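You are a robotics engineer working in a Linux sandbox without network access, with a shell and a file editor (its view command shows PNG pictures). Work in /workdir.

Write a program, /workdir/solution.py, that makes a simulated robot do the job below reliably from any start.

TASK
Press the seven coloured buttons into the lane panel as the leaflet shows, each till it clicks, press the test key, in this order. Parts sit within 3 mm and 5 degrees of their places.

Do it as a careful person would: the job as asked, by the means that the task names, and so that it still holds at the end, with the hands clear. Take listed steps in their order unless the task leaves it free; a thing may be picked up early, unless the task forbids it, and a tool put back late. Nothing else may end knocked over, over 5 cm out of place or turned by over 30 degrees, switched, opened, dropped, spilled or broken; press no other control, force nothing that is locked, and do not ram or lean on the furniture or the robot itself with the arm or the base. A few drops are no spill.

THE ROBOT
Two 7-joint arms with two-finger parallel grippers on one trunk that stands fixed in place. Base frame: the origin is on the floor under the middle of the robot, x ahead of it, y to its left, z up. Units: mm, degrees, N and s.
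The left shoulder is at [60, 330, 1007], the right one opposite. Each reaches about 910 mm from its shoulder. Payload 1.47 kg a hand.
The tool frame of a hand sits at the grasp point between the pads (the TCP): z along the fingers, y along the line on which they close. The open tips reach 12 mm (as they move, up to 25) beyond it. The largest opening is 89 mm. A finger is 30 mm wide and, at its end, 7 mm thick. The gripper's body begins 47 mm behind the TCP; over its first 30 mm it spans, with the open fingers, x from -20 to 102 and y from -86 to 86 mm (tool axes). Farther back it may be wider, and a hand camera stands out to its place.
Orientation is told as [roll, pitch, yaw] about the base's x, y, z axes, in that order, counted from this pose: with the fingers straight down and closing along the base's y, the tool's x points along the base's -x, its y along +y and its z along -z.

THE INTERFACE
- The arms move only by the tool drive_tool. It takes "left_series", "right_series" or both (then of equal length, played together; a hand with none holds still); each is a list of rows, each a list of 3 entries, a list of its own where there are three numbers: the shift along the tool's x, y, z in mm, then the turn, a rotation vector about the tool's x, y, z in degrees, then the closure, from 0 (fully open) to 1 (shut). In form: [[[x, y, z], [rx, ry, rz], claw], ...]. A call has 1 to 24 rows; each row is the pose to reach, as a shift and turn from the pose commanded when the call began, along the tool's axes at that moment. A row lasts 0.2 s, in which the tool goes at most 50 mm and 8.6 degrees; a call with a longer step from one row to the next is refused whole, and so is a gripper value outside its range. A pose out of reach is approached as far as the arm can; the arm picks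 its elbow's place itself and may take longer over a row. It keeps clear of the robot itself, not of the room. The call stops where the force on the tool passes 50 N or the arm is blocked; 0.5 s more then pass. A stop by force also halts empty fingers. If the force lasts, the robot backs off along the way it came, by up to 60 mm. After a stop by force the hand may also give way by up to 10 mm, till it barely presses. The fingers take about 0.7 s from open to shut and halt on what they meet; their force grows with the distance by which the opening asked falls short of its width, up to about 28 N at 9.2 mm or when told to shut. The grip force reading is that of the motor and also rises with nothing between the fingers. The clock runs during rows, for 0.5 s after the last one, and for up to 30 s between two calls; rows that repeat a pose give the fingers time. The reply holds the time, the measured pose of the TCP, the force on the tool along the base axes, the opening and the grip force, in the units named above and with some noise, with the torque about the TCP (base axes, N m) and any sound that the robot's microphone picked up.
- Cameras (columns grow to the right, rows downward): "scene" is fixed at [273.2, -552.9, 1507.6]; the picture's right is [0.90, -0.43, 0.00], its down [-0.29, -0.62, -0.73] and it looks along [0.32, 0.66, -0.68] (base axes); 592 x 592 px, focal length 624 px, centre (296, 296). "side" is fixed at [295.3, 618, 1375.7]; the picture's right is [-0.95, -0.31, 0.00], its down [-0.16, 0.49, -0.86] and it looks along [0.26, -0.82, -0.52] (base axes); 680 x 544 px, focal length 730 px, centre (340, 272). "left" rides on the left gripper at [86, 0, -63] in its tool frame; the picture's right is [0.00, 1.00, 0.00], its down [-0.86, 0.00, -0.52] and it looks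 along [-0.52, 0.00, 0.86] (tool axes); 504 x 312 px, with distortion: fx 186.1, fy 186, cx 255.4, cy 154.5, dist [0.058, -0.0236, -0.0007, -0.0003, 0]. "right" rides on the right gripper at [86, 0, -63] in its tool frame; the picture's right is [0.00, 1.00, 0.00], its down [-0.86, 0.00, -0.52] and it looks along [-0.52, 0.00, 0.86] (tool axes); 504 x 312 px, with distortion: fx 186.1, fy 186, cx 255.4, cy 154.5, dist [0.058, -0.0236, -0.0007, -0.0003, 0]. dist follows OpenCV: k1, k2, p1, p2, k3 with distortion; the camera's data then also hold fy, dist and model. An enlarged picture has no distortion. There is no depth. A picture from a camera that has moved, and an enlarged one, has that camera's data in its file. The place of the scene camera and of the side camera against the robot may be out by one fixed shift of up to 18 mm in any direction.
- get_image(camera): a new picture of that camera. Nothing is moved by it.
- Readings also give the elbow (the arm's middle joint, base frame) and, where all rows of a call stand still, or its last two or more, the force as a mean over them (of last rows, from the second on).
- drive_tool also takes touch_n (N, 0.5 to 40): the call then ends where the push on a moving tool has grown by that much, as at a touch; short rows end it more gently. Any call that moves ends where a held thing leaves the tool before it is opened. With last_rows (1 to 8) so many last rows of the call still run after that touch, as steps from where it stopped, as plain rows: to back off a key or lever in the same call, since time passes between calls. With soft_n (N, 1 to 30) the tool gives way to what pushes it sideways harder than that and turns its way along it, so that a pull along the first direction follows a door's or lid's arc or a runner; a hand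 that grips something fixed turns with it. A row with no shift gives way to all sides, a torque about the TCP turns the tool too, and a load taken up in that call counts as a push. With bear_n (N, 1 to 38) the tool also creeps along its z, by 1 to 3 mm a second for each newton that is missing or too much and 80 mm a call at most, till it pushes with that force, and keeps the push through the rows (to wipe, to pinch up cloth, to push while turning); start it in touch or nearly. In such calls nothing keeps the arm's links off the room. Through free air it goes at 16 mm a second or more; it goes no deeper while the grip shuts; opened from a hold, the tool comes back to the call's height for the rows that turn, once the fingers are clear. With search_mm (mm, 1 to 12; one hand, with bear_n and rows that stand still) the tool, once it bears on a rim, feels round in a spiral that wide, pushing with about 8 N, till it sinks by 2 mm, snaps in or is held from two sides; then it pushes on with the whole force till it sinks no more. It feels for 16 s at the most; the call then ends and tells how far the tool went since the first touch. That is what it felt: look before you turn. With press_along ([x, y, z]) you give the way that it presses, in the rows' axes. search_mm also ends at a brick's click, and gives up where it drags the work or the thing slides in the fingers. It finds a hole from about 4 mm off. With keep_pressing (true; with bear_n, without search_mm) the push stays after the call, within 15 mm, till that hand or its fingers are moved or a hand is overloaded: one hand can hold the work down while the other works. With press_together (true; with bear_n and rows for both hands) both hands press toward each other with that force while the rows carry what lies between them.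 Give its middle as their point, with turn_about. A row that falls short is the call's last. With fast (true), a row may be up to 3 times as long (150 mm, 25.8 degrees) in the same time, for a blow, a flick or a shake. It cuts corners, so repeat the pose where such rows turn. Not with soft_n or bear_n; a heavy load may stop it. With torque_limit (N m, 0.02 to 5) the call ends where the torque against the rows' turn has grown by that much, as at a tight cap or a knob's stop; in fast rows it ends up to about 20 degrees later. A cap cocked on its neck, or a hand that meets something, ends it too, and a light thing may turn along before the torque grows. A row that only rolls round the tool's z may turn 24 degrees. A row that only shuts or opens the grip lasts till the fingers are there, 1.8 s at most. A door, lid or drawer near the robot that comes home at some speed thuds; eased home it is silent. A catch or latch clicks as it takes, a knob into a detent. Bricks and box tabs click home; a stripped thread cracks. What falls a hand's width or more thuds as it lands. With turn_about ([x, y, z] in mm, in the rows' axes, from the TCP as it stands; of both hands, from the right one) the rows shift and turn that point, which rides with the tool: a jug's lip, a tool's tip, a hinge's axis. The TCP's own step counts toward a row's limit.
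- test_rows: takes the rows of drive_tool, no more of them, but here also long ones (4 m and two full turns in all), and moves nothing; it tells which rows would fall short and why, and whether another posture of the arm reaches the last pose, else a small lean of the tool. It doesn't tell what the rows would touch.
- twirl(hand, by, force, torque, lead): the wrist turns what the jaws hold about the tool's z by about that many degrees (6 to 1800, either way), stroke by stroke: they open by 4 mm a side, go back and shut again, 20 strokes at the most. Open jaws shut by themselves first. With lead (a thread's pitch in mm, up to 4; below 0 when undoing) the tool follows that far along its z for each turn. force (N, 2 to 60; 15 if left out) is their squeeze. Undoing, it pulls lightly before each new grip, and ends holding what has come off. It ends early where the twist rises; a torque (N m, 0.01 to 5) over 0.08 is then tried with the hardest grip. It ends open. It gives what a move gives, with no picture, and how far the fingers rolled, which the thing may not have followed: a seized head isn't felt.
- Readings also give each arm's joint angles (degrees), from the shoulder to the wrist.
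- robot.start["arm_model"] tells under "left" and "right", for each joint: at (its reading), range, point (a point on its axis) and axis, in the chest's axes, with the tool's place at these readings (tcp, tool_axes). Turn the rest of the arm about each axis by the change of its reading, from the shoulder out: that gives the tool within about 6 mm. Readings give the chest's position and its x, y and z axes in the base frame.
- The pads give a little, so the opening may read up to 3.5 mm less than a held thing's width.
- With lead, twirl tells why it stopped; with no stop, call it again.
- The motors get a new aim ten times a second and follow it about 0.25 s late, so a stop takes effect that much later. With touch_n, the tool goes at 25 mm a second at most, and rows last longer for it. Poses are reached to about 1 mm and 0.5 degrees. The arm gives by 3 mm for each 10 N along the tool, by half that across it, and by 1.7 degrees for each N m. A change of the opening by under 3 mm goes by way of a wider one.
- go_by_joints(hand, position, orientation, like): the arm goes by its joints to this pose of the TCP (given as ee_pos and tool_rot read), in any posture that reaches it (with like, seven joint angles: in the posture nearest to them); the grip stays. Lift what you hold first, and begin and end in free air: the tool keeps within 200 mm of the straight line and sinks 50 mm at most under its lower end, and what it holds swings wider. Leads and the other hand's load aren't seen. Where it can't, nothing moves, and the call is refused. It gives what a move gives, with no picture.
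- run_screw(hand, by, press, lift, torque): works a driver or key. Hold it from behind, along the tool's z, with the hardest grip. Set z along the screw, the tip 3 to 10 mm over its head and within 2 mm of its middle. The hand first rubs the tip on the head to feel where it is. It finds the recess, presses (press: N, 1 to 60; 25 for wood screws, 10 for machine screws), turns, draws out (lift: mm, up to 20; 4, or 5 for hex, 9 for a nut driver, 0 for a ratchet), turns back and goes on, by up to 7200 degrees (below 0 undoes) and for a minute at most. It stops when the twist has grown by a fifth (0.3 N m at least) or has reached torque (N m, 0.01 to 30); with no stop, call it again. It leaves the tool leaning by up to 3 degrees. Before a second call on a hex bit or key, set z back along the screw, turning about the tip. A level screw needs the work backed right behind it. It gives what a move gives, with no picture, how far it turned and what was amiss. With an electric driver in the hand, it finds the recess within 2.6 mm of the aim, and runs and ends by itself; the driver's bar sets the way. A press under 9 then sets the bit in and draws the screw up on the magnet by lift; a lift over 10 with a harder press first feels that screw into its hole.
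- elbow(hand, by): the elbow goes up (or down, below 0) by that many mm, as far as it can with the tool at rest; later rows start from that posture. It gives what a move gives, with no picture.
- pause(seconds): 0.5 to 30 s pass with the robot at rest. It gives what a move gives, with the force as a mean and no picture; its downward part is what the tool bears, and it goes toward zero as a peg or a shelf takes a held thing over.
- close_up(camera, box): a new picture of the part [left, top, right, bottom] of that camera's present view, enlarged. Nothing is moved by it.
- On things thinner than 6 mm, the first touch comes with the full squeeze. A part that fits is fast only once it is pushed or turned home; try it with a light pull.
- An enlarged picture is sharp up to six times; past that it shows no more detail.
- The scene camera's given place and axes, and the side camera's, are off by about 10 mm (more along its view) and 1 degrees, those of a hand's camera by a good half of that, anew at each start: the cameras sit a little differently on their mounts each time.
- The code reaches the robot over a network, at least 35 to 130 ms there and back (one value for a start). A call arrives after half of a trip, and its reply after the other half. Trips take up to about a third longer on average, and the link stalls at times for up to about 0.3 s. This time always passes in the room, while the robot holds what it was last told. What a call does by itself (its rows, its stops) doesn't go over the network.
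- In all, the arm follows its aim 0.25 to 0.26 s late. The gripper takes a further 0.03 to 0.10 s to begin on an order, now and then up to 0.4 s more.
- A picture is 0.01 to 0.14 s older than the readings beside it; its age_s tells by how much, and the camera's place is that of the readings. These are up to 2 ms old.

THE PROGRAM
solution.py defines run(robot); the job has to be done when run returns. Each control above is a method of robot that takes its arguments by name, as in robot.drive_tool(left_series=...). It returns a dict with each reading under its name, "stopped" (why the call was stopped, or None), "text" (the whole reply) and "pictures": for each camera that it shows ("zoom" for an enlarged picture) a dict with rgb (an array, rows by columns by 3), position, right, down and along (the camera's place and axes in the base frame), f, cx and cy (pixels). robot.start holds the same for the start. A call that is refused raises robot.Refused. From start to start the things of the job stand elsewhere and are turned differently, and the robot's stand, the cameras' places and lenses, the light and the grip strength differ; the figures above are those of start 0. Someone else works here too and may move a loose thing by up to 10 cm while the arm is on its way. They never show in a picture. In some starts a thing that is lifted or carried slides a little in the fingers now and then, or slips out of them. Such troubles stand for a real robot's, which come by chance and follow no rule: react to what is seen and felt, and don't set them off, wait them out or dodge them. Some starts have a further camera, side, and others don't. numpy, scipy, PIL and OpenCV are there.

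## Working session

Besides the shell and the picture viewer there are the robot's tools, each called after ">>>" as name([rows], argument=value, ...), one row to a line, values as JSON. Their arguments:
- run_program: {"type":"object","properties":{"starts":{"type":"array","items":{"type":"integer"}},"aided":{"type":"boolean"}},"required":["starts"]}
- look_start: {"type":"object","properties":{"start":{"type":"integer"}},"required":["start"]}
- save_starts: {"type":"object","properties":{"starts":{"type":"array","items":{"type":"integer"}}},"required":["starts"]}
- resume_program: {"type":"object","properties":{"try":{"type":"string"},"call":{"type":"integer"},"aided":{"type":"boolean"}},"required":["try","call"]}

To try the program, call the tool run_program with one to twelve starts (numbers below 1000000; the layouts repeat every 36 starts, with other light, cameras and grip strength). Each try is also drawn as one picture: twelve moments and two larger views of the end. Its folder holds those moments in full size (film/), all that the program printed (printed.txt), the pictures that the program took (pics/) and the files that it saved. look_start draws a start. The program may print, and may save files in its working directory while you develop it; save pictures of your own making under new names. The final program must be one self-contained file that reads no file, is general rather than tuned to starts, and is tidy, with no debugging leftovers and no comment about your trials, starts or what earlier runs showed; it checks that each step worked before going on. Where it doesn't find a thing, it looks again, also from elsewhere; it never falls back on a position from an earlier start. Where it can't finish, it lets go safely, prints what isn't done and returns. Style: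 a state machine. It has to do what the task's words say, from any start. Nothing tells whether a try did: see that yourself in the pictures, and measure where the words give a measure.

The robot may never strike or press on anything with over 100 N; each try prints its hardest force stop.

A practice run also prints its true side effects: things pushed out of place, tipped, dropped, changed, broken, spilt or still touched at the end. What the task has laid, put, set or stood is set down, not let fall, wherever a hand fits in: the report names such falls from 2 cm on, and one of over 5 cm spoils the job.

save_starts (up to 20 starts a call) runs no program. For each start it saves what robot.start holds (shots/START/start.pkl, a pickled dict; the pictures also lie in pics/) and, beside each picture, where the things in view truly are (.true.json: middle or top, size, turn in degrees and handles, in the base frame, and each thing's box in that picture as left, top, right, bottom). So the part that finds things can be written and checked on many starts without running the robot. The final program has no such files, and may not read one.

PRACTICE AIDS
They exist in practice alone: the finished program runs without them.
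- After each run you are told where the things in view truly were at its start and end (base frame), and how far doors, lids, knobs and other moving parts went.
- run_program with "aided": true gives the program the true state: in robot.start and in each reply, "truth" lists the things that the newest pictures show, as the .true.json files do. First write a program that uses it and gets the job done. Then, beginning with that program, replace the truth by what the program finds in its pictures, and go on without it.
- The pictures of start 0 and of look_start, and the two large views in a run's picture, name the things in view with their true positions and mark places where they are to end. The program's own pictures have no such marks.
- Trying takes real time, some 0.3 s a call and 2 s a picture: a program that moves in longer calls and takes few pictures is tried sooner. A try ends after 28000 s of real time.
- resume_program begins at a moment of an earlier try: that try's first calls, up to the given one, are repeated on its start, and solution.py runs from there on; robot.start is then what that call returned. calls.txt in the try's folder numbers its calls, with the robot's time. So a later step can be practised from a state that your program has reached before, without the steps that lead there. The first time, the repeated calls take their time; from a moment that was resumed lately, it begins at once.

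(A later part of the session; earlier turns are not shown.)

>>> run_program(starts=[39,44,47,58,41,50,31415,15,500011,29,13,20], aided=true)

```text
start 39: the program ran to its end; ended at 166 s after 138 calls; force stops 0; side effects: none; picture: runs/011_start39/film.png
truly, at the start (base frame, mm): red lane button middle [663.0, -189.0, 752.0], turned -138.0 degrees; white lane button middle [441.0, 73.0, 758.0], turned -32.0 degrees; green lane button middle [494.0, 105.0, 758.0], turned -43.0 degrees; yellow lane button middle [366.0, 61.0, 758.0], turned 80.0 degrees; blue lane button middle [431.0, -178.0, 758.0], turned 147.0 degrees; black lane button middle [623.0, -9.0, 758.0], turned -129.0 degrees; orange lane button middle [367.0, -139.0, 758.0], turned 115.0 degrees; test key middle [542.0, 110.0, 811.0], slid to -0.0 (shut 0.0, open 3.0); button holder middle [496.0, -70.0, 752.0], turned -90.0 degrees
truly, at the end (base frame, mm): red lane button middle [663.0, -189.0, 752.0], turned -138.0 degrees; white lane button middle [579.0, 230.0, 858.0], turned -62.0 degrees; green lane button middle [494.0, 105.0, 758.0], turned -43.0 degrees; yellow lane button middle [579.0, 110.0, 858.0], turned 84.0 degrees; blue lane button middle [545.0, 290.0, 809.0], turned 132.0 degrees; black lane button middle [545.0, 230.0, 809.0], turned -128.0 degrees; orange lane button middle [545.0, 170.0, 809.0], turned 105.0 degrees; test key middle [542.0, 110.0, 811.0], slid to -0.0 (shut 0.0, open 3.0); button holder middle [496.0, -70.0, 752.0], turned -90.0 degrees; leaflet middle [819.0, 127.0, 873.0], turned -78.0 degrees; divider plate middle [506.0, 470.0, 792.0], turned 0.0 degrees; divider plate middle [506.0, 506.0, 792.0], turned 0.0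 degrees; divider plate middle [506.0, 542.0, 792.0], turned 0.0 degrees; divider plate middle [506.0, 578.0, 792.0], turned 0.0 degrees; plate holder middle [506.0, 525.0, 758.0], turned -90.0 degrees
truly, parts that move: test key slides from 0 (shut) to 3 (open) mm: -0 at the start, -0 to 1.3 on the way, -0 at the end

start 44: the program ran to its end; ended at 118 s after 96 calls; force stops 0; side effects: none; picture: runs/011_start44/film.png
truly, at the start (base frame, mm): red lane button middle [573.0, -166.0, 758.0], turned -89.0 degrees; white lane button middle [504.0, 55.0, 758.0], turned 159.0 degrees; green lane button middle [458.0, 110.0, 758.0], turned -11.0 degrees; yellow lane button middle [712.0, -169.0, 758.0], turned -113.0 degrees; blue lane button middle [741.0, -78.0, 752.0], turned 97.0 degrees; black lane button middle [689.0, 9.0, 758.0], turned 5.0 degrees; orange lane button middle [513.0, 135.0, 758.0], turned 2.0 degrees; test key middle [592.0, 110.0, 811.0], slid to -0.0 (shut 0.0, open 3.0)
truly, at the end (base frame, mm): red lane button middle [573.0, -166.0, 758.0], turned -89.0 degrees; white lane button middle [442.0, 32.0, 752.0], turned 110.0 degrees; green lane button middle [629.0, 170.0, 858.0], turned -17.0 degrees; yellow lane button middle [629.0, 110.0, 858.0], turned -103.0 degrees; blue lane button middle [741.0, -78.0, 752.0], turned 97.0 degrees; black lane button middle [689.0, 9.0, 758.0], turned 5.0 degrees; orange lane button middle [595.0, 170.0, 809.0], turned 83.0 degrees; test key middle [592.0, 110.0, 811.0], slid to -0.0 (shut 0.0, open 3.0); button holder middle [546.0, -70.0, 752.0], turned -90.0 degrees; leaflet middle [865.0, 100.0, 873.0], turned -78.0 degrees; divider plate middle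 [556.0, 470.0, 792.0], turned 0.0 degrees; divider plate middle [556.0, 506.0, 792.0], turned 0.0 degrees; divider plate middle [556.0, 542.0, 792.0], turned 0.0 degrees; divider plate middle [556.0, 578.0, 792.0], turned 0.0 degrees; plate holder middle [556.0, 525.0, 758.0], turned -90.0 degrees
truly, parts that move: test key slides from 0 (shut) to 3 (open) mm: -0 at the start, -0 to 3 on the way, -0 at the end

start 47: the program ran to its end; ended at 130 s after 107 calls; force stops 1, the hardest at 50 N; side effects: none; picture: runs/011_start47/film.png
truly, at the start (base frame, mm): red lane button middle [414.0, 51.0, 758.0], turned -165.0 degrees; white lane button middle [632.0, -50.0, 758.0], turned -71.0 degrees; green lane button middle [760.0, -43.0, 758.0], turned -25.0 degrees; yellow lane button middle [350.0, -156.0, 758.0], turned -23.0 degrees; blue lane button middle [564.0, 47.0, 758.0], turned 171.0 degrees; black lane button middle [402.0, 112.0, 758.0], turned -7.0 degrees; orange lane button middle [641.0, 5.0, 758.0], turned -130.0 degrees; test key middle [542.0, 110.0, 811.0], slid to -0.0 (shut 0.0, open 3.0); button holder middle [496.0, -70.0, 752.0], turned -90.0 degrees
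truly, at the end (base frame, mm): red lane button middle [579.0, 290.0, 858.0], turned -155.0 degrees; white lane button middle [579.0, 230.0, 858.0], turned -63.0 degrees; green lane button middle [760.0, -43.0, 758.0], turned -25.0 degrees; yellow lane button middle [579.0, 110.0, 858.0], turned -38.0 degrees; blue lane button middle [564.0, 47.0, 758.0], turned 171.0 degrees; black lane button middle [545.0, 230.0, 809.0], turned -10.0 degrees; orange lane button middle [641.0, 5.0, 758.0], turned -130.0 degrees; test key middle [542.0, 110.0, 811.0], slid to -0.0 (shut 0.0, open 3.0); button holder middle [496.0, -70.0, 752.0], turned -90.0 degrees; leaflet middle [810.0, 210.0, 873.0], turned -85.0 degrees; divider plate middle [506.0, 470.0, 792.0], turned 0.0 degrees; divider plate middle [506.0, 506.0, 792.0], turned 0.0 degrees; fork hood middle [536.0, -490.0, 768.0], turned -90.0 degrees; plate holder middle [506.0, 525.0, 758.0], turned -90.0 degrees; divider plate middle [506.0, 542.0, 792.0], turned 0.0 degrees
truly, parts that move: test key slides from 0 (shut) to 3 (open) mm: -0 at the start, -0 to 3 on the way, -0 at the end

start 58: the program ran to its end; ended at 96 s after 86 calls; force stops 1, the hardest at 50 N; side effects: none; picture: runs/011_start58/film.png
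truly, at the start (base frame, mm): red lane button middle [531.0, 137.0, 759.0], turned -71.0 degrees; white lane button middle [630.0, -20.0, 758.0], turned 167.0 degrees; green lane button middle [404.0, -51.0, 758.0], turned -115.0 degrees; yellow lane button middle [332.0, 78.0, 758.0], turned -27.0 degrees; blue lane button middle [646.0, 120.0, 758.0], turned 60.0 degrees; black lane button middle [334.0, 146.0, 758.0], turned -89.0 degrees; orange lane button middle [595.0, 121.0, 758.0], turned -147.0 degrees; test key middle [542.0, 210.0, 811.0], slid to -0.0 (shut 0.0, open 3.0); divider plate middle [506.0, 570.0, 792.0], turned 0.0 degrees; button holder middle [496.0, 30.0, 752.0], turned -90.0 degrees
truly, at the end (base frame, mm): red lane button middle [531.0, 137.0, 759.0], turned -72.0 degrees; white lane button middle [630.0, -20.0, 758.0], turned 167.0 degrees; green lane button middle [321.0, -47.0, 752.0], turned -93.0 degrees; yellow lane button middle [579.0, 210.0, 858.0], turned -42.0 degrees; blue lane button middle [646.0, 120.0, 758.0], turned 60.0 degrees; black lane button middle [545.0, 330.0, 809.0], turned -90.0 degrees; orange lane button middle [595.0, 121.0, 758.0], turned -147.0 degrees; test key middle [542.0, 210.0, 811.0], slid to -0.0 (shut 0.0, open 3.0); button holder middle [496.0, 30.0, 752.0], turned -90.0 degrees; leaflet middle [804.0, 131.0, 873.0], turned -90.0 degrees; divider plate middle [506.0, 570.0, 792.0], turned 0.0 degrees; divider plate middle [506.0, 606.0, 792.0], turned 0.0 degrees; fork hood middle [536.0, -390.0, 768.0], turned -90.0 degrees; plate holder middle [506.0, 625.0, 758.0], turned -90.0 degrees; divider plate middle [506.0, 642.0, 792.0], turned 0.0 degrees
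truly, parts that move: test key slides from 0 (shut) to 3 (open) mm: -0 at the start, -0 to 3 on the way, -0 at the end

start 41: the program ran to its end; ended at 158 s after 126 calls; force stops 1, the hardest at 58 N; side effects: none; picture: runs/011_start41/film.png
truly, at the start (base frame, mm): red lane button middle [485.0, -273.0, 758.0], turned -21.0 degrees; white lane button middle [601.0, -178.0, 763.0], turned -2.0 degrees; green lane button middle [499.0, -18.0, 758.0], turned -16.0 degrees; yellow lane button middle [473.0, -82.0, 758.0], turned -95.0 degrees; blue lane button middle [354.0, -159.0, 758.0], turned 5.0 degrees; black lane button middle [352.0, -208.0, 758.0], turned 110.0 degrees; orange lane button middle [641.0, -87.0, 758.0], turned -169.0 degrees; test key middle [542.0, 10.0, 811.0], slid to -0.0 (shut 0.0, open 3.0); button holder middle [492.0, -175.0, 752.0], turned -93.0 degrees; divider plate middle [506.0, 370.0, 792.0], turned 0.0 degrees; divider plate middle [506.0, 406.0, 792.0], turned 0.0 degrees
truly, at the end (base frame, mm): red lane button middle [579.0, 190.0, 858.0], turned -54.0 degrees; white lane button middle [579.0, 130.0, 858.0], turned -1.0 degrees; green lane button middle [499.0, -18.0, 758.0], turned -16.0 degrees; yellow lane button middle [579.0, 10.0, 858.0], turned -140.0 degrees; blue lane button middle [545.0, 190.0, 809.0], turned -38.0 degrees; black lane button middle [545.0, 130.0, 809.0], turned 102.0 degrees; orange lane button middle [641.0, -87.0, 758.0], turned -169.0 degrees; test key middle [542.0, 10.0, 811.0], slid to -0.0 (shut 0.0, open 3.0); button holder middle [491.0, -175.0, 752.0], turned -93.0 degrees; leaflet middle [818.0, -61.0, 873.0], turned -92.0 degrees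; divider plate middle [506.0, 370.0, 792.0], turned 0.0 degrees; divider plate middle [506.0, 478.0, 792.0], turned 0.0 degrees; divider plate middle [506.0, 442.0, 792.0], turned 0.0 degrees; divider plate middle [506.0, 406.0, 792.0], turned 0.0 degrees; plate holder middle [506.0, 425.0, 758.0], turned -90.0 degrees; square pot middle [516.0, 670.0, 785.0], turned -90.0 degrees
truly, parts that move: test key slides from 0 (shut) to 3 (open) mm: -0 at the start, -0 to 3 on the way, -0 at the end

start 50: the program ran to its end; ended at 192 s after 142 calls; force stops 1, the hardest at 52 N; side effects: lp yellow is still touched; picture: runs/011_start50/film.png
truly, at the start (base frame, mm): red lane button middle [421.0, -146.0, 764.0], turned 163.0 degrees; white lane button middle [656.0, -142.0, 758.0], turned -158.0 degrees; green lane button middle [355.0, -75.0, 758.0], turned -91.0 degrees; yellow lane button middle [654.0, -198.0, 758.0], turned 83.0 degrees; blue lane button middle [358.0, 49.0, 758.0], turned 100.0 degrees; black lane button middle [518.0, -216.0, 758.0], turned 31.0 degrees; orange lane button middle [493.0, 23.0, 758.0], turned -91.0 degrees; test key middle [542.0, 60.0, 811.0], slid to -0.0 (shut 0.0, open 3.0); button holder middle [496.0, -120.0, 752.0], turned -90.0 degrees; divider plate middle [506.0, 420.0, 792.0], turned 0.0 degrees; divider plate middle [506.0, 456.0, 792.0], turned 0.0 degrees
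truly, at the end (base frame, mm): red lane button middle [579.0, 240.0, 858.0], turned 152.0 degrees; white lane button middle [579.0, 180.0, 858.0], turned 144.0 degrees; green lane button middle [579.0, 120.0, 858.0], turned -90.0 degrees; yellow lane button middle [579.0, 60.0, 858.0], turned 87.0 degrees; blue lane button middle [535.0, 241.0, 812.0], turned 91.0 degrees; black lane button middle [545.0, 180.0, 809.0], turned -23.0 degrees; orange lane button middle [493.0, 23.0, 758.0], turned -91.0 degrees; test key middle [542.0, 60.0, 811.0], slid to -0.0 (shut 0.0, open 3.0); button holder middle [496.0, -120.0, 752.0], turned -90.0 degrees; leaflet middle [810.0, 86.0, 873.0], turned -92.0 degrees; divider plate middle [506.0, 456.0, 792.0], turned 0.0 degrees; divider plate middle [506.0, 492.0, 792.0], turned 0.0 degrees; divider plate middle [506.0, 420.0, 792.0], turned 0.0 degrees; divider plate middle [506.0, 528.0, 792.0], turned 0.0 degrees; plate holder middle [506.0, 475.0, 758.0], turned -90.0 degrees
truly, parts that move: test key slides from 0 (shut) to 3 (open) mm: -0 at the start, -0 to -0 on the way, -0 at the end

start 31415: the program ran to its end; ended at 171 s after 139 calls; force stops 1, the hardest at 63 N; side effects: none; picture: runs/011_start31415/film.png
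truly, at the start (base frame, mm): red lane button middle [354.0, -115.0, 758.0], turned -66.0 degrees; white lane button middle [433.0, 113.0, 758.0], turned -36.0 degrees; green lane button middle [446.0, 207.0, 758.0], turned -158.0 degrees; yellow lane button middle [642.0, 55.0, 758.0], turned 72.0 degrees; blue lane button middle [446.0, -104.0, 758.0], turned -102.0 degrees; black lane button middle [373.0, 108.0, 758.0], turned 172.0 degrees; orange lane button middle [494.0, 71.0, 758.0], turned 85.0 degrees; test key middle [542.0, 160.0, 811.0], slid to -0.0 (shut 0.0, open 3.0); button holder middle [496.0, -20.0, 752.0], turned -90.0 degrees; divider plate middle [506.0, 520.0, 792.0], turned 0.0 degrees
truly, at the end (base frame, mm): red lane button middle [355.0, -116.0, 758.0], turned -69.0 degrees; white lane button middle [579.0, 280.0, 858.0], turned -51.0 degrees; green lane button middle [579.0, 220.0, 858.0], turned -114.0 degrees; yellow lane button middle [642.0, 55.0, 758.0], turned 72.0 degrees; blue lane button middle [463.0, 195.0, 758.0], turned 166.0 degrees; black lane button middle [545.0, 280.0, 809.0], turned 169.0 degrees; orange lane button middle [545.0, 220.0, 809.0], turned 129.0 degrees; test key middle [542.0, 160.0, 811.0], slid to -0.0 (shut 0.0, open 3.0); button holder middle [496.0, -20.0, 752.0], turned -90.0 degrees; leaflet middle [844.0, 241.0, 873.0], turned -85.0 degrees; divider plate middle [506.0, 520.0, 792.0], turned 0.0 degrees; divider plate middle [506.0, 556.0, 792.0], turned 0.0 degrees; fork hood middle [536.0, -440.0, 768.0], turned -90.0 degrees; plate holder middle [506.0, 575.0, 758.0], turned -90.0 degrees; divider plate middle [506.0, 592.0, 792.0], turned 0.0 degrees
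truly, parts that move: test key slides from 0 (shut) to 3 (open) mm: -0 at the start, -0 to 2.4 on the way, -0 at the end

start 15: the program ran to its end; ended at 189 s after 144 calls; force stops 1, the hardest at 50 N; side effects: none; picture: runs/011_start15/film.png
truly, at the start (base frame, mm): red lane button middle [553.0, -273.0, 758.0], turned 39.0 degrees; white lane button middle [485.0, -2.0, 758.0], turned 103.0 degrees; green lane button middle [448.0, -56.0, 758.0], turned 40.0 degrees; yellow lane button middle [403.0, -272.0, 758.0], turned 73.0 degrees; blue lane button middle [508.0, -87.0, 758.0], turned 42.0 degrees; black lane button middle [361.0, -180.0, 758.0], turned -122.0 degrees; orange lane button middle [346.0, -131.0, 758.0], turned -176.0 degrees; test key middle [542.0, 10.0, 811.0], slid to -0.0 (shut 0.0, open 3.0)
truly, at the end (base frame, mm): red lane button middle [579.0, 190.0, 858.0], turned 55.0 degrees; white lane button middle [485.0, -2.0, 758.0], turned 103.0 degrees; green lane button middle [579.0, 70.0, 858.0], turned 17.0 degrees; yellow lane button middle [579.0, 10.0, 858.0], turned 80.0 degrees; blue lane button middle [545.0, 190.0, 809.0], turned -49.0 degrees; black lane button middle [545.0, 130.0, 809.0], turned -83.0 degrees; orange lane button middle [545.0, 70.0, 809.0], turned -174.0 degrees; test key middle [542.0, 10.0, 811.0], slid to -0.0 (shut 0.0, open 3.0); button holder middle [496.0, -170.0, 752.0], turned -90.0 degrees; leaflet middle [787.0, 15.0, 873.0], turned -104.0 degrees; divider plate middle [506.0, 370.0, 792.0], turned 0.0 degrees; divider plate middle [506.0, 478.0, 792.0], turned 0.0 degrees; divider plate middle [506.0, 442.0, 792.0], turned 0.0 degrees; divider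 plate middle [506.0, 406.0, 792.0], turned 0.0 degrees; plate holder middle [506.0, 425.0, 758.0], turned -90.0 degrees; square pot middle [516.0, 670.0, 785.0], turned -90.0 degrees
truly, parts that move: test key slides from 0 (shut) to 3 (open) mm: -0 at the start, -0 to 2.8 on the way, -0 at the end

start 500011: the program ran to its end; ended at 29 s after 33 calls; force stops 0; side effects: none; picture: runs/011_start500011/film.png
truly, at the start (base frame, mm): red lane button middle [380.0, 184.0, 758.0], turned -36.0 degrees; white lane button middle [506.0, 353.0, 758.0], turned -146.0 degrees; green lane button middle [748.0, 291.0, 758.0], turned 11.0 degrees; yellow lane button middle [422.0, 81.0, 758.0], turned 51.0 degrees; blue lane button middle [683.0, 264.0, 758.0], turned -60.0 degrees; black lane button middle [454.0, 347.0, 758.0], turned 54.0 degrees; orange lane button middle [623.0, 86.0, 758.0], turned -131.0 degrees; test key middle [592.0, 360.0, 811.0], slid to -0.0 (shut 0.0, open 3.0); button holder middle [546.0, 180.0, 752.0], turned -90.0 degrees
truly, at the end (base frame, mm): red lane button middle [380.0, 184.0, 758.0], turned -36.0 degrees; white lane button middle [540.0, 302.0, 759.0], turned -154.0 degrees; green lane button middle [748.0, 291.0, 758.0], turned 11.0 degrees; yellow lane button middle [422.0, 81.0, 758.0], turned 51.0 degrees; blue lane button middle [683.0, 264.0, 758.0], turned -60.0 degrees; black lane button middle [454.0, 347.0, 758.0], turned 54.0 degrees; orange lane button middle [623.0, 86.0, 758.0], turned -131.0 degrees; test key middle [592.0, 360.0, 811.0], slid to -0.0 (shut 0.0, open 3.0); button holder middle [546.0, 180.0, 752.0], turned -90.0 degrees; divider plate middle [556.0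, 720.0, 792.0], turned 0.0 degrees; leaflet middle [900.0, 312.0, 873.0], turned -91.0 degrees; divider plate middle [556.0, 756.0, 792.0], turned 0.0 degrees; plate holder middle [556.0, 775.0, 758.0], turned -90.0 degrees; divider plate middle [556.0, 792.0, 792.0], turned 0.0 degrees
truly, parts that move: test key slides from 0 (shut) to 3 (open) mm: -0 at the start, -0 to -0 on the way, -0 at the end

start 29: the program ran to its end; ended at 150 s after 114 calls; force stops 0; side effects: none; picture: runs/011_start29/film.png
truly, at the start (base frame, mm): red lane button middle [537.0, -168.0, 758.0], turned -142.0 degrees; white lane button middle [774.0, -124.0, 758.0], turned 166.0 degrees; green lane button middle [707.0, 35.0, 758.0], turned -95.0 degrees; yellow lane button middle [501.0, 156.0, 758.0], turned -15.0 degrees; blue lane button middle [590.0, 101.0, 758.0], turned -82.0 degrees; black lane button middle [491.0, 75.0, 758.0], turned 83.0 degrees; orange lane button middle [556.0, 25.0, 758.0], turned -148.0 degrees; test key middle [642.0, 110.0, 811.0], slid to -0.0 (shut 0.0, open 3.0)
truly, at the end (base frame, mm): red lane button middle [679.0, 290.0, 858.0], turned -114.0 degrees; white lane button middle [774.0, -124.0, 758.0], turned 166.0 degrees; green lane button middle [707.0, 35.0, 758.0], turned -95.0 degrees; yellow lane button middle [679.0, 110.0, 858.0], turned -31.0 degrees; blue lane button middle [590.0, 101.0, 758.0], turned -82.0 degrees; black lane button middle [509.0, 253.0, 752.0], turned 84.0 degrees; orange lane button middle [645.0, 170.0, 809.0], turned -97.0 degrees; test key middle [642.0, 110.0, 811.0], slid to -0.0 (shut 0.0, open 3.0); button holder middle [596.0, -70.0, 752.0], turned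 -90.0 degrees; leaflet middle [911.0, 171.0, 873.0], turned -96.0 degrees; divider plate middle [606.0, 470.0, 792.0], turned 0.0 degrees; divider plate middle [606.0, 506.0, 792.0], turned 0.0 degrees; plate holder middle [606.0, 525.0, 758.0], turned -90.0 degrees; divider plate middle [606.0, 542.0, 792.0], turned 0.0 degrees
truly, parts that move: test key slides from 0 (shut) to 3 (open) mm: -0 at the start, -0 to 2.8 on the way, -0 at the end

start 13: the program ran to its end; ended at 102 s after 93 calls; force stops 0; side effects: none; picture: runs/011_start13/film.png
truly, at the start (base frame, mm): red lane button middle [758.0, 83.0, 758.0], turned 15.0 degrees; white lane button middle [567.0, -123.0, 758.0], turned 24.0 degrees; green lane button middle [533.0, 92.0, 758.0], turned 20.0 degrees; yellow lane button middle [596.0, 74.0, 758.0], turned -105.0 degrees; blue lane button middle [390.0, 48.0, 758.0], turned 140.0 degrees; black lane button middle [654.0, 71.0, 758.0], turned 5.0 degrees; orange lane button middle [409.0, -35.0, 758.0], turned -101.0 degrees; test key middle [592.0, 160.0, 811.0], slid to -0.0 (shut 0.0, open 3.0); divider plate middle [556.0, 520.0, 792.0], turned 0.0 degrees
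truly, at the end (base frame, mm): red lane button middle [758.0, 83.0, 758.0], turned 15.0 degrees; white lane button middle [629.0, 280.0, 858.0], turned 37.0 degrees; green lane button middle [629.0, 220.0, 858.0], turned 33.0 degrees; yellow lane button middle [596.0, 74.0, 758.0], turned -105.0 degrees; blue lane button middle [444.0, 91.0, 752.0], turned 129.0 degrees; black lane button middle [654.0, 71.0, 758.0], turned 5.0 degrees; orange lane button middle [595.0, 220.0, 809.0], turned -96.0 degrees; test key middle [592.0, 160.0, 811.0], slid to -0.0 (shut 0.0, open 3.0); button holder middle [546.0, -20.0, 752.0], turned -90.0 degrees; divider plate middle [556.0, 520.0, 792.0], turned 0.0 degrees; leaflet middle [929.0, 181.0, 873.0], turned -90.0 degrees; divider plate middle [556.0, 556.0, 792.0], turned 0.0 degrees; plate holder middle [556.0, 575.0, 758.0], turned -90.0 degrees; fork hood middle [586.0, -440.0, 768.0], turned -90.0 degrees; divider plate middle [556.0, 592.0, 792.0], turned 0.0 degrees
truly, parts that move: test key slides from 0 (shut) to 3 (open) mm: -0 at the start, -0 to 3 on the way, -0 at the end

start 20: the program ran to its end; ended at 161 s after 137 calls; force stops 0; side effects: none; picture: runs/011_start20/film.png
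truly, at the start (base frame, mm): red lane button middle [424.0, -35.0, 758.0], turned -10.0 degrees; white lane button middle [581.0, -313.0, 758.0], turned -64.0 degrees; green lane button middle [496.0, -125.0, 758.0], turned 148.0 degrees; yellow lane button middle [497.0, -66.0, 758.0], turned 86.0 degrees; blue lane button middle [708.0, -257.0, 758.0], turned 55.0 degrees; black lane button middle [597.0, -118.0, 758.0], turned -11.0 degrees; orange lane button middle [483.0, -326.0, 758.0], turned 37.0 degrees; test key middle [592.0, -40.0, 811.0], slid to -0.0 (shut 0.0, open 3.0); button holder middle [546.0, -220.0, 752.0], turned -90.0 degrees
truly, at the end (base frame, mm): red lane button middle [629.0, 140.0, 858.0], turned -18.0 degrees; white lane button middle [629.0, 80.0, 858.0], turned -101.0 degrees; green lane button middle [629.0, 20.0, 858.0], turned 97.0 degrees; yellow lane button middle [629.0, -40.0, 858.0], turned 69.0 degrees; blue lane button middle [758.0, -295.0, 758.0], turned 47.0 degrees; black lane button middle [597.0, -118.0, 758.0], turned -11.0 degrees; orange lane button middle [595.0, 20.0, 809.0], turned 53.0 degrees; test key middle [592.0, -40.0, 811.0], slid to -0.0 (shut 0.0, open 3.0); button holder middle [546.0, -220.0, 752.0], turned -90.0 degrees; leaflet middle [879.0, -85.0, 873.0], turned -97.0 degrees; divider plate middle [556.0, 320.0, 792.0], turned 0.0 degrees; divider plate middle [556.0, 356.0, 792.0], turned 0.0 degrees; divider plate middle [556.0, 428.0, 792.0], turned 0.0 degrees; divider plate middle [556.0, 392.0, 792.0], turned 0.0 degrees; plate holder middle [556.0, 375.0, 758.0], turned -90.0 degrees; square pot middle [566.0, 620.0, 785.0], turned -90.0 degrees
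truly, parts that move: test key slides from 0 (shut) to 3 (open) mm: -0 at the start, -0 to 2.2 on the way, -0 at the end
```

```bash
cd /workdir; for s in 39 44 47 58 41 50 31415; do echo == $s; cut -c1-200 runs/011_start$s/log.txt | grep -v -e "^   end \[-\?0\?\. *-\?0" -e "^{'leaf" -e '^back' | sed 's/stopped in row [0-9]* ([a-z]* hand)//; s/  */ /g'; done
```

```text
== 39
 err [ 2.5 -0.2 -0.1] [0.1 0.1 0.2]
 err [0.5 2.2 1. ] [-0.1 0. -0.1]
 err [ 1.2 -1.7 -0.3] [-0.1 0. -0.1]
 err [ 2.3 -0.1 0.7] [-0.1 -0.2 -0.2]
 err [ 1.3 -1.2 -0.5] [-0.1 -0.2 -0.3]
 err [ 1. 3.4 -1.6] [ 0.2 -0. -0.1]
 err [ 0.7 1.6 -2.1] [ 0.2 -0.1 -0.1]
white right gap 23.8 23.8 27.8 G [ 0.4 0. 29.6] true [-0.4 -0.3 29.1] 55 roll 150.0 165.0 
 push [ 0.1 0.5 -25.7] [0.4 0. 1.1] snap [-0.4 -1. -0.8]
 end [ 0. -0.3 0.6] 55
 err [14.9 8.9 -8.9] [-0.4 1.3 -1. ]
 STOP : the held thing left the tool; the commanded pose is now the measured one 
 err [-55.5 1. -27.9] [ 0.1 0.4 -0.1]
 err [1.3 2.1 1.6] [-0.1 -0. 0.2]
yellow right gap 24.0 24.0 27.7 G [ 0.8 0. 28.7] true [ 0. -0.2 28.2] 55 roll 165.0 165.0 
 push [ 2.5 2.6 -24.4] [ 0.6 -0.2 1.2] snap [-1.6 0.4 -1.3]
 end [ 0. -0.3 0.6] 55
 err [-0.3 -1.7 -1.3] [ 0.3 -0. -0.1]
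 err [ 0. 0.2 -2.6] [ 0.2 -0. -0.1]
 err [-0.1 0.3 -2.5] [ 0.1 -0. 0.1]
blue right gap 24.0 24.0 28.6 G [ 0.3 0. 31. ] true [-0.1 -0.4 30.8] 55 roll 165.0 165.0 
 push [ -0.4 1.5 -26.8] [ 0.1 -0.1 0.7] snap [-1. -0.3 0.3]
 err [0.9 0.3 2. ] [ 0.2 0. -0. ]
 err [-0.1 2.1 3.4] [ 0.2 0. -0. ]
black right gap 24.0 24.0 28.0 G [ 0.4 0. 28.8] true [ 0.2 -0.1 29. ] 55 roll 150.0 165.0 
 push [ -1.1 -0.2 -23.8] [-0.1 -0.1 1.2] snap [-1.6 -3. 0.9]
 err [-1.6 -3.1 0.4] [ 0.1 -0.2 0. ]
 err [-0.6 -1.3 -2.9] [ 0.1 -0.1 0. ]
orange right gap 23.4 23.4 28.1 G [ 0.4 0. 29.7] true [-0.2 0.3 29.5] 55 roll 165.0 165.0 
 push [ -0.5 0.4 -24.4] [-0. -0.2 1.1] snap [-0.5 -0.1 0.9]
 err [ 0.3 -1. -3.2] [-0.2 0.1 -0.1]
key [ 0.6 -1. 1.5] 3.2 click
== 44
 err [ 3.5 2.5 -0.9] [-0. -0.1 -0. ]
 err [ 0.3 -3.2 3.5] [-0.1 -0.1 -0. ]
 err [-0.2 -0.5 -2.2] [ 0. -0.1 -0. ]
red no plan [573.0, -166.0, 758.0]
 MOVED white lane button [504.0, 55.0, 758.0] [430.0, 28.0, 757.0] 115 hand [503.6 55. 830.7]
 err [-3.9 2. -0.2] [ 0.2 -0.2 0.2]
 MOVED white lane button [430.0, 28.0, 757.0] [442.0, 32.0, 752.0] 90 hand [370.6 131.3 870.2]
 err [-1.9 1.4 2.1] [ 0.2 -0.2 0.2]
 err [ 0.4 0.8 -2. ] [-0.1 -0.2 0.1]
green left gap 24.0 24.0 27.4 G [-0.2 0. 28.6] true [ 0.1 0. 27.9] 55 roll -165.0 -165.0 
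 push [ -0.4 1.8 -25.6] [-0.2 -0.3 1.2] snap [-0.5 -0.6 -1.5]
 end [ 0. -0.3 0.6] 55
 err [ 2.7 0.4 -0.1] [ 0.1 0. -0. ]
 err [-0.8 2.3 -0.6] [-0. 0.1 0.1]
yellow right gap 23.9 23.9 28.2 G [ 0.8 0. 28.3] true [ 1.2 -0.3 27.6] 55 roll 165.0 165.0 
 push [ -2.5 3.7 -23.2] [-0.3 -0.2 1.4] snap [-0.2 -0.4 1. ]
 end [ 0. -0.3 0.6] 55
blue no plan [741.0, -78.0, 752.0]
black no plan [689.0, 9.0, 758.0]
 err [1.1 0.4 1.7] [-0. 0.2 0. ]
orange right gap 24.0 24.0 28.2 G [ 0.2 0. 30.3] true [ 0.6 0.5 29.6] 55 roll 240.0 165.0 
 push [ -2.7 -0.5 -24.7] [-0.3 -0.3 1.1] snap [-0.9 -0.4 1. ]
 err [-1.6 -1.3 0.8] [ 0.1 0. -0.1]
key [-1. -1.9 3.1] 5.4 click
== 47
 err [-0.7 0.2 1.7] [ 0.1 -0. -0.1]
 err [-2. -2.2 0.8] [ 0.1 -0. -0.1]
red left gap 23.8 23.8 27.7 G [-0.2 0. 28.7] true [-0.2 -0.1 29.4] 55 roll -165.0 -165.0 
 push [ -0.3 -0.3 -24. ] [-0.5 -0.2 0.9] snap [-1.3 -1.4 0.7]
 end [ 0. -0.3 0.6] 55
 err [ 0.4 2.7 -1. ] [-0.2 -0. 0.1]
 err [2. 1.3 0.4] [-0.3 -0.2 -0. ]
white left gap 24.0 23.5 28.0 G [-1.8 0. 29.5] true [-1.8 0.2 29.5] 55 roll -150.0 -165.0 
 push [ 1.6 0.2 -23.3] [-0.1 -0.2 0.9] snap [-1.2 0.1 0.5]
 end [ 0. -0.3 0.6] 55
green no plan [760.0, -43.0, 758.0]
 err [-2.2 -0.7 0.5] [ 0.2 -0.1 -0.1]
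 err [1.2 1.1 2. ] [ 0.2 -0.1 -0.1]
yellow left gap 23.7 23.7 28.0 G [-0.9 0. 27.3] true [-0.3 0.1 27.4] 55 roll -165.0 -165.0 
 push [ 1.6 0.6 -22.8] [-0.7 -0.1 0.8] snap [-6. 1.9 0.7]
 end [ 0. -0.3 0.6] 55
blue no plan [564.0, 47.0, 758.0]
black left gap 23.5 23.5 27.8 G [-0.6 0. 29.4] true [-0.8 -0.1 29.6] 55 roll -165.0 -165.0 
 push [ -0.7 -0.5 -23.6] [-0.3 -0.2 0.5] snap [-1. 0.5 0.1]
 STOP : the force on the tool passed its limit at 50 N (the readings are from after the stop); the commanded pose is now the measured one 
 err [-70. -19.7 3.6] [ 11.8 10. -11.2]
 err [0.1 0.5 2. ] [-0.4 -0.1 -0.1]
key [-1. 1. 3.7] 11.3 click
== 58
 err [ 1.5 -0.7 1.3] [-0. -0.1 0.1]
 err [ 14.4 -2.6 -11.2] [1.7 0.1 2. ]
 STOP : the force on the tool passed its limit at 50 N (the readings are from after the stop); the commanded pose is now the measured one 
 err [-66.9 -2.5 -47. ] [ 3.1 -0.6 0.1]
 err [ 3.7 -0.9 1. ] [ 0.3 -0.4 -0.6]
 CANNOT [ 559.2 21.9 869. 0.5 0.2 -150.6] [ 630. -20. 832. 0. 0. -150.] 1 37.60730304025333
 err [-0.6 -3.3 0.3] [ 0.1 -0.3 -0.5]
 err [ 0.9 -4.4 1.1] [-0. -0.3 -0.5]
 MOVED green lane button [404.0, -51.0, 758.0] [321.0, -47.0, 752.0] 90 hand [408.4 -51.9 830.9]
 err [4.4 1.5 0.1] [ 0.2 -0.2 -0.4]
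 err [ 0.9 -1.6 -0.1] [ 0.2 -0.2 -0.3]
 err [-0.8 1.5 0.5] [ 0.4 -0.3 -0.3]
yellow left gap 23.6 23.6 24.9 G [-2.1 0. 29.7] true [-2.2 0. 29.1] 55 roll -165.0 -165.0 
 push [ -0.2 0.1 -22.1] [0. 0.2 1.1] snap [ 0.3 0.5 -2.4]
 end [ 0. -0.3 0.6] 55
blue no plan [646.0, 120.0, 758.0]
 err [-1.3 -2.3 -2.9] [-0.1 0.3 0. ]
 err [ 1.7 -1. 1.3] [-0.3 0.1 0.1]
black left gap 23.8 23.8 25.0 G [-1.5 0. 28.6] true [-1.1 0.2 28.7] 55 roll -165.0 -165.0 
 push [ 1.3 -1.4 -22.4] [ 1.5 -0.4 -16.1] [-0.9 0.8 1. ]
 search [-0.6 -0.4 2.1] snap : it sank and bears again, or is held from two sides; the commanded pose is now the measured one
orange no plan [595.0, 121.0, 758.0]
key [-1.8 0.2 3.5] 4.5 click
== 41
red right gap 24.1 23.8 27.4 G [ 0.4 0. 29.3] true [ 0.5 -0.1 28.8] 55 roll 150.0 165.0 
 push [ 0.1 0.8 -23.6] [-0.1 -0.2 0.5] snap [-0.5 -1.1 -0.4]
 end [ 0. -0.3 0.6] 55
white right gap 23.9 23.9 27.5 G [ 0.6 0. 28.6] true [ 0.1 0.2 28.5] 51 roll 165.0 165.0 
 push [ -1. -0.7 -23.5] [-0.1 -0.3 1.4] snap [-0.8 0. 1.7]
 end [ 0. -0.3 0.6] 55
 STOP : the force on the tool passed its limit at 58 N (the readings are from after the stop); the commanded pose is now the measured one 
 err [25.6 3.3 -1.7] [ 1. 3.5 -0.6]
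 err [-1.7 -1.3 1.9] [-0.4 0.3 0. ]
 err [-1. -0.3 1.6] [-0.4 0.3 0. ]
 err [-1.4 0.3 -1.4] [0.3 0.5 0. ]
yellow right gap 23.8 23.8 27.9 G [ 0.6 0. 28. ] true [ 0.3 0.5 27.9] 55 roll 105.0 165.0 
 push [ -1.1 0.2 -24.2] [ 0.2 -0.1 1.1] snap [0.4 1.1 1.4]
 end [ 0. -0.3 0.6] 55
blue right gap 24.1 24.1 28.5 G [-0.3 0. 28.6] true [-0.4 -0.4 28.2] 55 roll 135.0 165.0 
 push [ -0. 0.1 -24.6] [-0.2 -0.5 1. ] snap [-0.6 0.4 1. ]
 err [-0.9 -1.4 -1.4] [ 0. -0.1 0. ]
black right gap 23.9 23.9 28.2 G [ 0.1 0. 30.5] true [-0.6 0.2 30.8] 55 roll 165.0 165.0 
 push [ -0.1 0.3 -23.7] [ 0.4 -0.1 1.1] snap [-0.1 -0.4 0.4]
orange no plan [641.0, -87.0, 758.0]
key [-0.3 -0.3 3.5] 3.8 click
== 50
 err [-0.3 -1. 1.8] [-0.1 0.1 -0.2]
 err [-0.1 -0.7 -1.8] [ 0.1 0.2 -0. ]
 err [-2.3 -0.8 0.3] [-0.1 -0.1 -0.2]
 err [-0.1 1.1 -1.5] [ 0.1 -0.1 0.1]
 err [ 1.5 -2.4 -1.8] [ 0.1 -0.1 0.1]
 err [-2. -1.5 -1. ] [ 0. 0.1 -0.1]
red right gap 23.8 23.8 27.9 G [-0.8 0. 30.3] true [-0.5 -0. 30.4] 55 roll 165.0 165.0 
 push [ -0. -0.4 -25.4] [ 0.5 -0.4 0.7] snap [ 0. -1.5 -0.1]
 end [ 0. -0.3 0.6] 55
 err [-0.6 -2.3 0.4] [-0.2 0.2 0. ]
 err [ 1. -0.2 2.5] [0.1 0. 0. ]
white right gap 23.8 23.8 28.2 G [-0.2 0. 27.9] true [-0.5 0.5 27.1] 55 roll 120.0 165.0 
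 push [ -0.2 -1.5 -24. ] [ 0.2 -0.3 1.1] snap [ 0.9 -2.7 1.3]
 end [ 0. -0.3 0.6] 55
 err [-2.6 -1.2 -0.6] [ 0.1 -0. 0. ]
 err [-2.6 0.8 -0.1] [0. 0. 0.]
 err [ 0.3 -2.3 0.2] [-0. 0.2 0.1]
green right gap 23.7 23.7 28.1 G [ 2.3 0. 29.1] true [ 2.4 0.3 29. ] 55 roll 165.0 165.0 
 push [ -0.1 -1.6 -24.7] [ 0.4 -1.2 -14.5] [-0.7 -0.2 -0.6]
 search [-0.2 -0.3 0.8] snap : it sank and bears again, or is held from two sides; the commanded pose is now the measured one
 end [ 0. -0.3 0.6] 55
 err [ 0.3 2.8 -0.3] [ 0.1 0.1 -0.1]
 err [-1.8 -1. -0.4] [ 0.1 0.1 -0.1]
 err [ 1.2 4.8 -1.1] [ 0.3 -0. -0.2]
yellow right gap 23.9 23.9 28.0 G [ 0.3 0. 28.3] true [ 0.2 0.8 27.8] 55 roll 165.0 165.0 
 push [ 0.2 4.3 -24.3] [ 0.3 -0.3 1. ] snap [-0.7 -0.8 0.9]
 end [ 0. -0.3 0.6] 55
 err [ 0.6 -1.7 3.3] [ 0. 0. -0.1]
 err [-1.2 -1.4 -0.1] [ 0.2 -0. -0.2]
blue right gap 24.2 24.2 27.8 G [ 1.1 0. 27.4] true [ 1. 0.1 26.8] 55 roll 165.0 165.0 
 push [ -1.9 1.2 -24.5] [ 1.6 -0.7 -14.4] [-0.5 0.1 -0.2]
 search [ 5.3 -0.7 -5.5] : it sank and bears again, or is held from two sides; the commanded pose is now the measured one
 end [-1. -3.2 10.3] 67
 err [ 2.3 0.2 -1.1] [0.3 0. 0.1]
 err [ 2. -0.9 -1.1] [ 0.2 -0.1 -0. ]
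black right gap 23.8 23.8 27.9 G [ 1.6 0. 28.3] true [ 1.2 0.4 27.9] 55 roll 120.0 165.0 
 push [ 2.3 -0.6 -23.1] [ 0.2 -0.3 1. ] snap [ 0.2 -1.8 -0.4]
 STOP : the force on the tool passed its limit at 52 N (the readings are from after the stop); the commanded pose is now the measured one 
 err [23.5 -0.4 1. ] [-0. 2.3 -2.8]
 CANNOT [555.5 22.6 869. -0. 2.3 -2.8] [497.4 60. 842.3 0. -55. 180. ] 2 245.22936536336465
== 31415
 err [-1.7 -1.5 0.1] [-0.2 -0.2 -0.1]
 err [ 0.8 -1.7 -1.7] [ 0. -0.1 -0. ]
 err [-1.3 1.8 0.2] [ 0.1 0.1 -0.1]
 err [-0.6 0.9 -2.5] [ 0.1 0.1 -0.1]
 lift stop : the held thing left the tool; the commanded pose is now the measured one 
red left gap 24.1 0.2 16.1 G [ 0.4 0. 29.7] true [-0.4 0.8 90.3] 0 roll -165.0 -165.0 
 lost {'name': 'red lane button', 'centre': [355.0, -116.0, 758.0], 'size': [24.0, 24.0, 36.0], 'yaw': -69.0, 'tilt': 0, 'foot_top_z': [740.0, 776.0]}
 err [0.1 1.3 1.7] [ 0.1 0.1 -0. ]
 err [0.9 0.4 1.5] [ 0.1 0.1 -0. ]
 err [ 0.4 0.8 -3.3] [-0.2 0. -0.2]
white left gap 24.0 24.0 19.2 G [ 0.1 0. 28.9] true [ 0.7 -0.1 28.1] 55 roll -165.0 -165.0 
 push [ -0.4 1. -26. ] [-0.6 -0.2 1. ] snap [-1.9 0.1 0.1]
 end [ 0. -0.3 0.6] 55
 err [-0.8 -1.8 0.9] [-0. -0.1 -0.1]
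green left gap 24.2 24.0 20.2 G [ 0.3 0. 27. ] true [ 0.2 0.5 27.3] 54 roll -135.0 -165.0 
 push [ -1.7 -1.4 -26.4] [-0.2 -0.2 1.9] snap [-1.2 0.7 1.6]
 end [ 0. -0.3 0.6] 55
 STOP : the force on the tool passed its limit at 63 N (the readings are from after the stop); the commanded pose is now the measured one 
 err [-42.5 -8.4 -15.5] [ 11.5 10.1 -10.9]
 err [-3.8 2.3 0.4] [0.1 0.3 0.4]
 err [-2.5 3.7 -0.1] [0.1 0.3 0.4]
 STOP : the held thing left the tool; the commanded pose is now the measured one 
 err [13.1 70.2 -0.8] [-4.2 -8.6 12.6]
blue left gap 23.4 0.0 14.3 G [ 3.8 0. 30.6] true [-28.7 98.6 57.7] 180 roll -90.0 -165.0 
 lost {'name': 'blue lane button', 'centre': [463.0, 195.0, 758.0], 'size': [24.0, 24.0, 36.0], 'yaw': 166.0, 'tilt': 180, 'foot_top_z': [740.0, 776.0]}
 err [-0.7 1.3 -4.5] [0.4 0. 0.2]
 err [ 0.7 1.4 -2.2] [0.3 0. 0.2]
 err [ 3.4 0.7 -1.8] [-0.1 0.1 0.4]
black left gap 23.5 23.5 20.2 G [ 0.3 0. 30.4] true [ 0.9 0.2 30.3] 55 roll -165.0 -165.0 
 push [ 1.4 1.6 -26.8] [ 1.8 2.1 -16.6] [-1.4 0.7 0.7]
 search [-0.3 -0.4 1.5] snap : it sank and bears again, or is held from two sides; the commanded pose is now the measured one
 err [ 1. -1.6 -0.3] [-0.1 0.1 0. ]
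 err [-1.8 -0.9 -0.2] [ 0. -0. -0.]
orange left gap 24.2 24.2 19.8 G [-1.2 0. 27.1] true [-1.2 0.3 26.6] 55 roll -105.0 -165.0 
 push [ -1.6 0.3 -23.4] [ -0.4 0.9 -14.8] [-2.2 0.6 1.8]
 search [ 0.4 -0.1 1.2] snap : it sank and bears again, or is held from two sides; the commanded pose is now the measured one
key [-1.1 -0.2 2.8] 3.9 click
```

```bash
cd /workdir; ls; ls mine runs; cat mine/p0_head.py
```

```text
mine
pics
runs
shots
solution.py
start0
mine:
base.py
collect.py
m.png
m2.png
mont.py
p0_head.py
p1_motion.py
scene_0.png
scene_1.png
scene_2.png
scene_3.png
t1.py
t2.py

runs:
002_start1
004_start0
005_start0
006_start0
007_start22
008_start22
010_start36
011_start13
011_start15
011_start20
011_start29
011_start31415
011_start39
011_start41
011_start44
011_start47
011_start50
011_start500011
011_start58
import itertools
import math

import cv2
import numpy as np
from scipy.optimize import least_squares, minimize
from scipy.spatial.transform import Rotation

LEAFLET = ("red", "white", "green", "yellow", "blue", "black", "orange")
HOLES = np.array([(x, y, 0.0) for y in (30, -30) for x in (-90, -30, 30, 90)][:7])
KEY = np.array([90.0, -30.0, 9.0])
PANEL_HEIGHT = 93.3
TIP = 25.0
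FULL_GAP = 89.0
WORK_GAP = 40.0
LENS = np.array([86.0, 0.0, -63.0])
UP = np.array([0.0, 0.0, 1.0])
DOWN = np.diag([-1.0, 1.0, -1.0])


def unit(v):
    return np.asarray(v, float) / np.linalg.norm(v)


def turn(vector):
    return Rotation.from_rotvec(vector, degrees=True).as_matrix()


def turn_vector(matrix):
    return Rotation.from_matrix(matrix).as_rotvec(degrees=True)


def frame(axes=np.eye(3), origin=(0, 0, 0)):
    pose = np.eye(4)
    pose[:3, :3], pose[:3, 3] = axes, origin
    return pose


def shift(*offset):
    return frame(origin=offset)


def apply(pose, points):
    return np.asarray(points) @ pose[:3, :3].T + pose[:3, 3]


def angle(a, b):
    return math.degrees(math.acos(np.clip(unit(a) @ unit(b), -1, 1)))


def swing(a, b):
    """The rotation vector of the shortest turn from direction a to direction b."""
    normal = np.cross(a, b)
    return angle(a, b) * (unit(normal) if np.linalg.norm(normal) > 1e-9 else np.array([1.0, 0, 0]))


def attitude(lean_x, lean_y, roll):
    """Tool axes: fingers down, rolled about themselves, then leant about the base's x and y."""
    return turn([lean_x, lean_y, 0]) @ DOWN @ turn([0, 0, roll])
```

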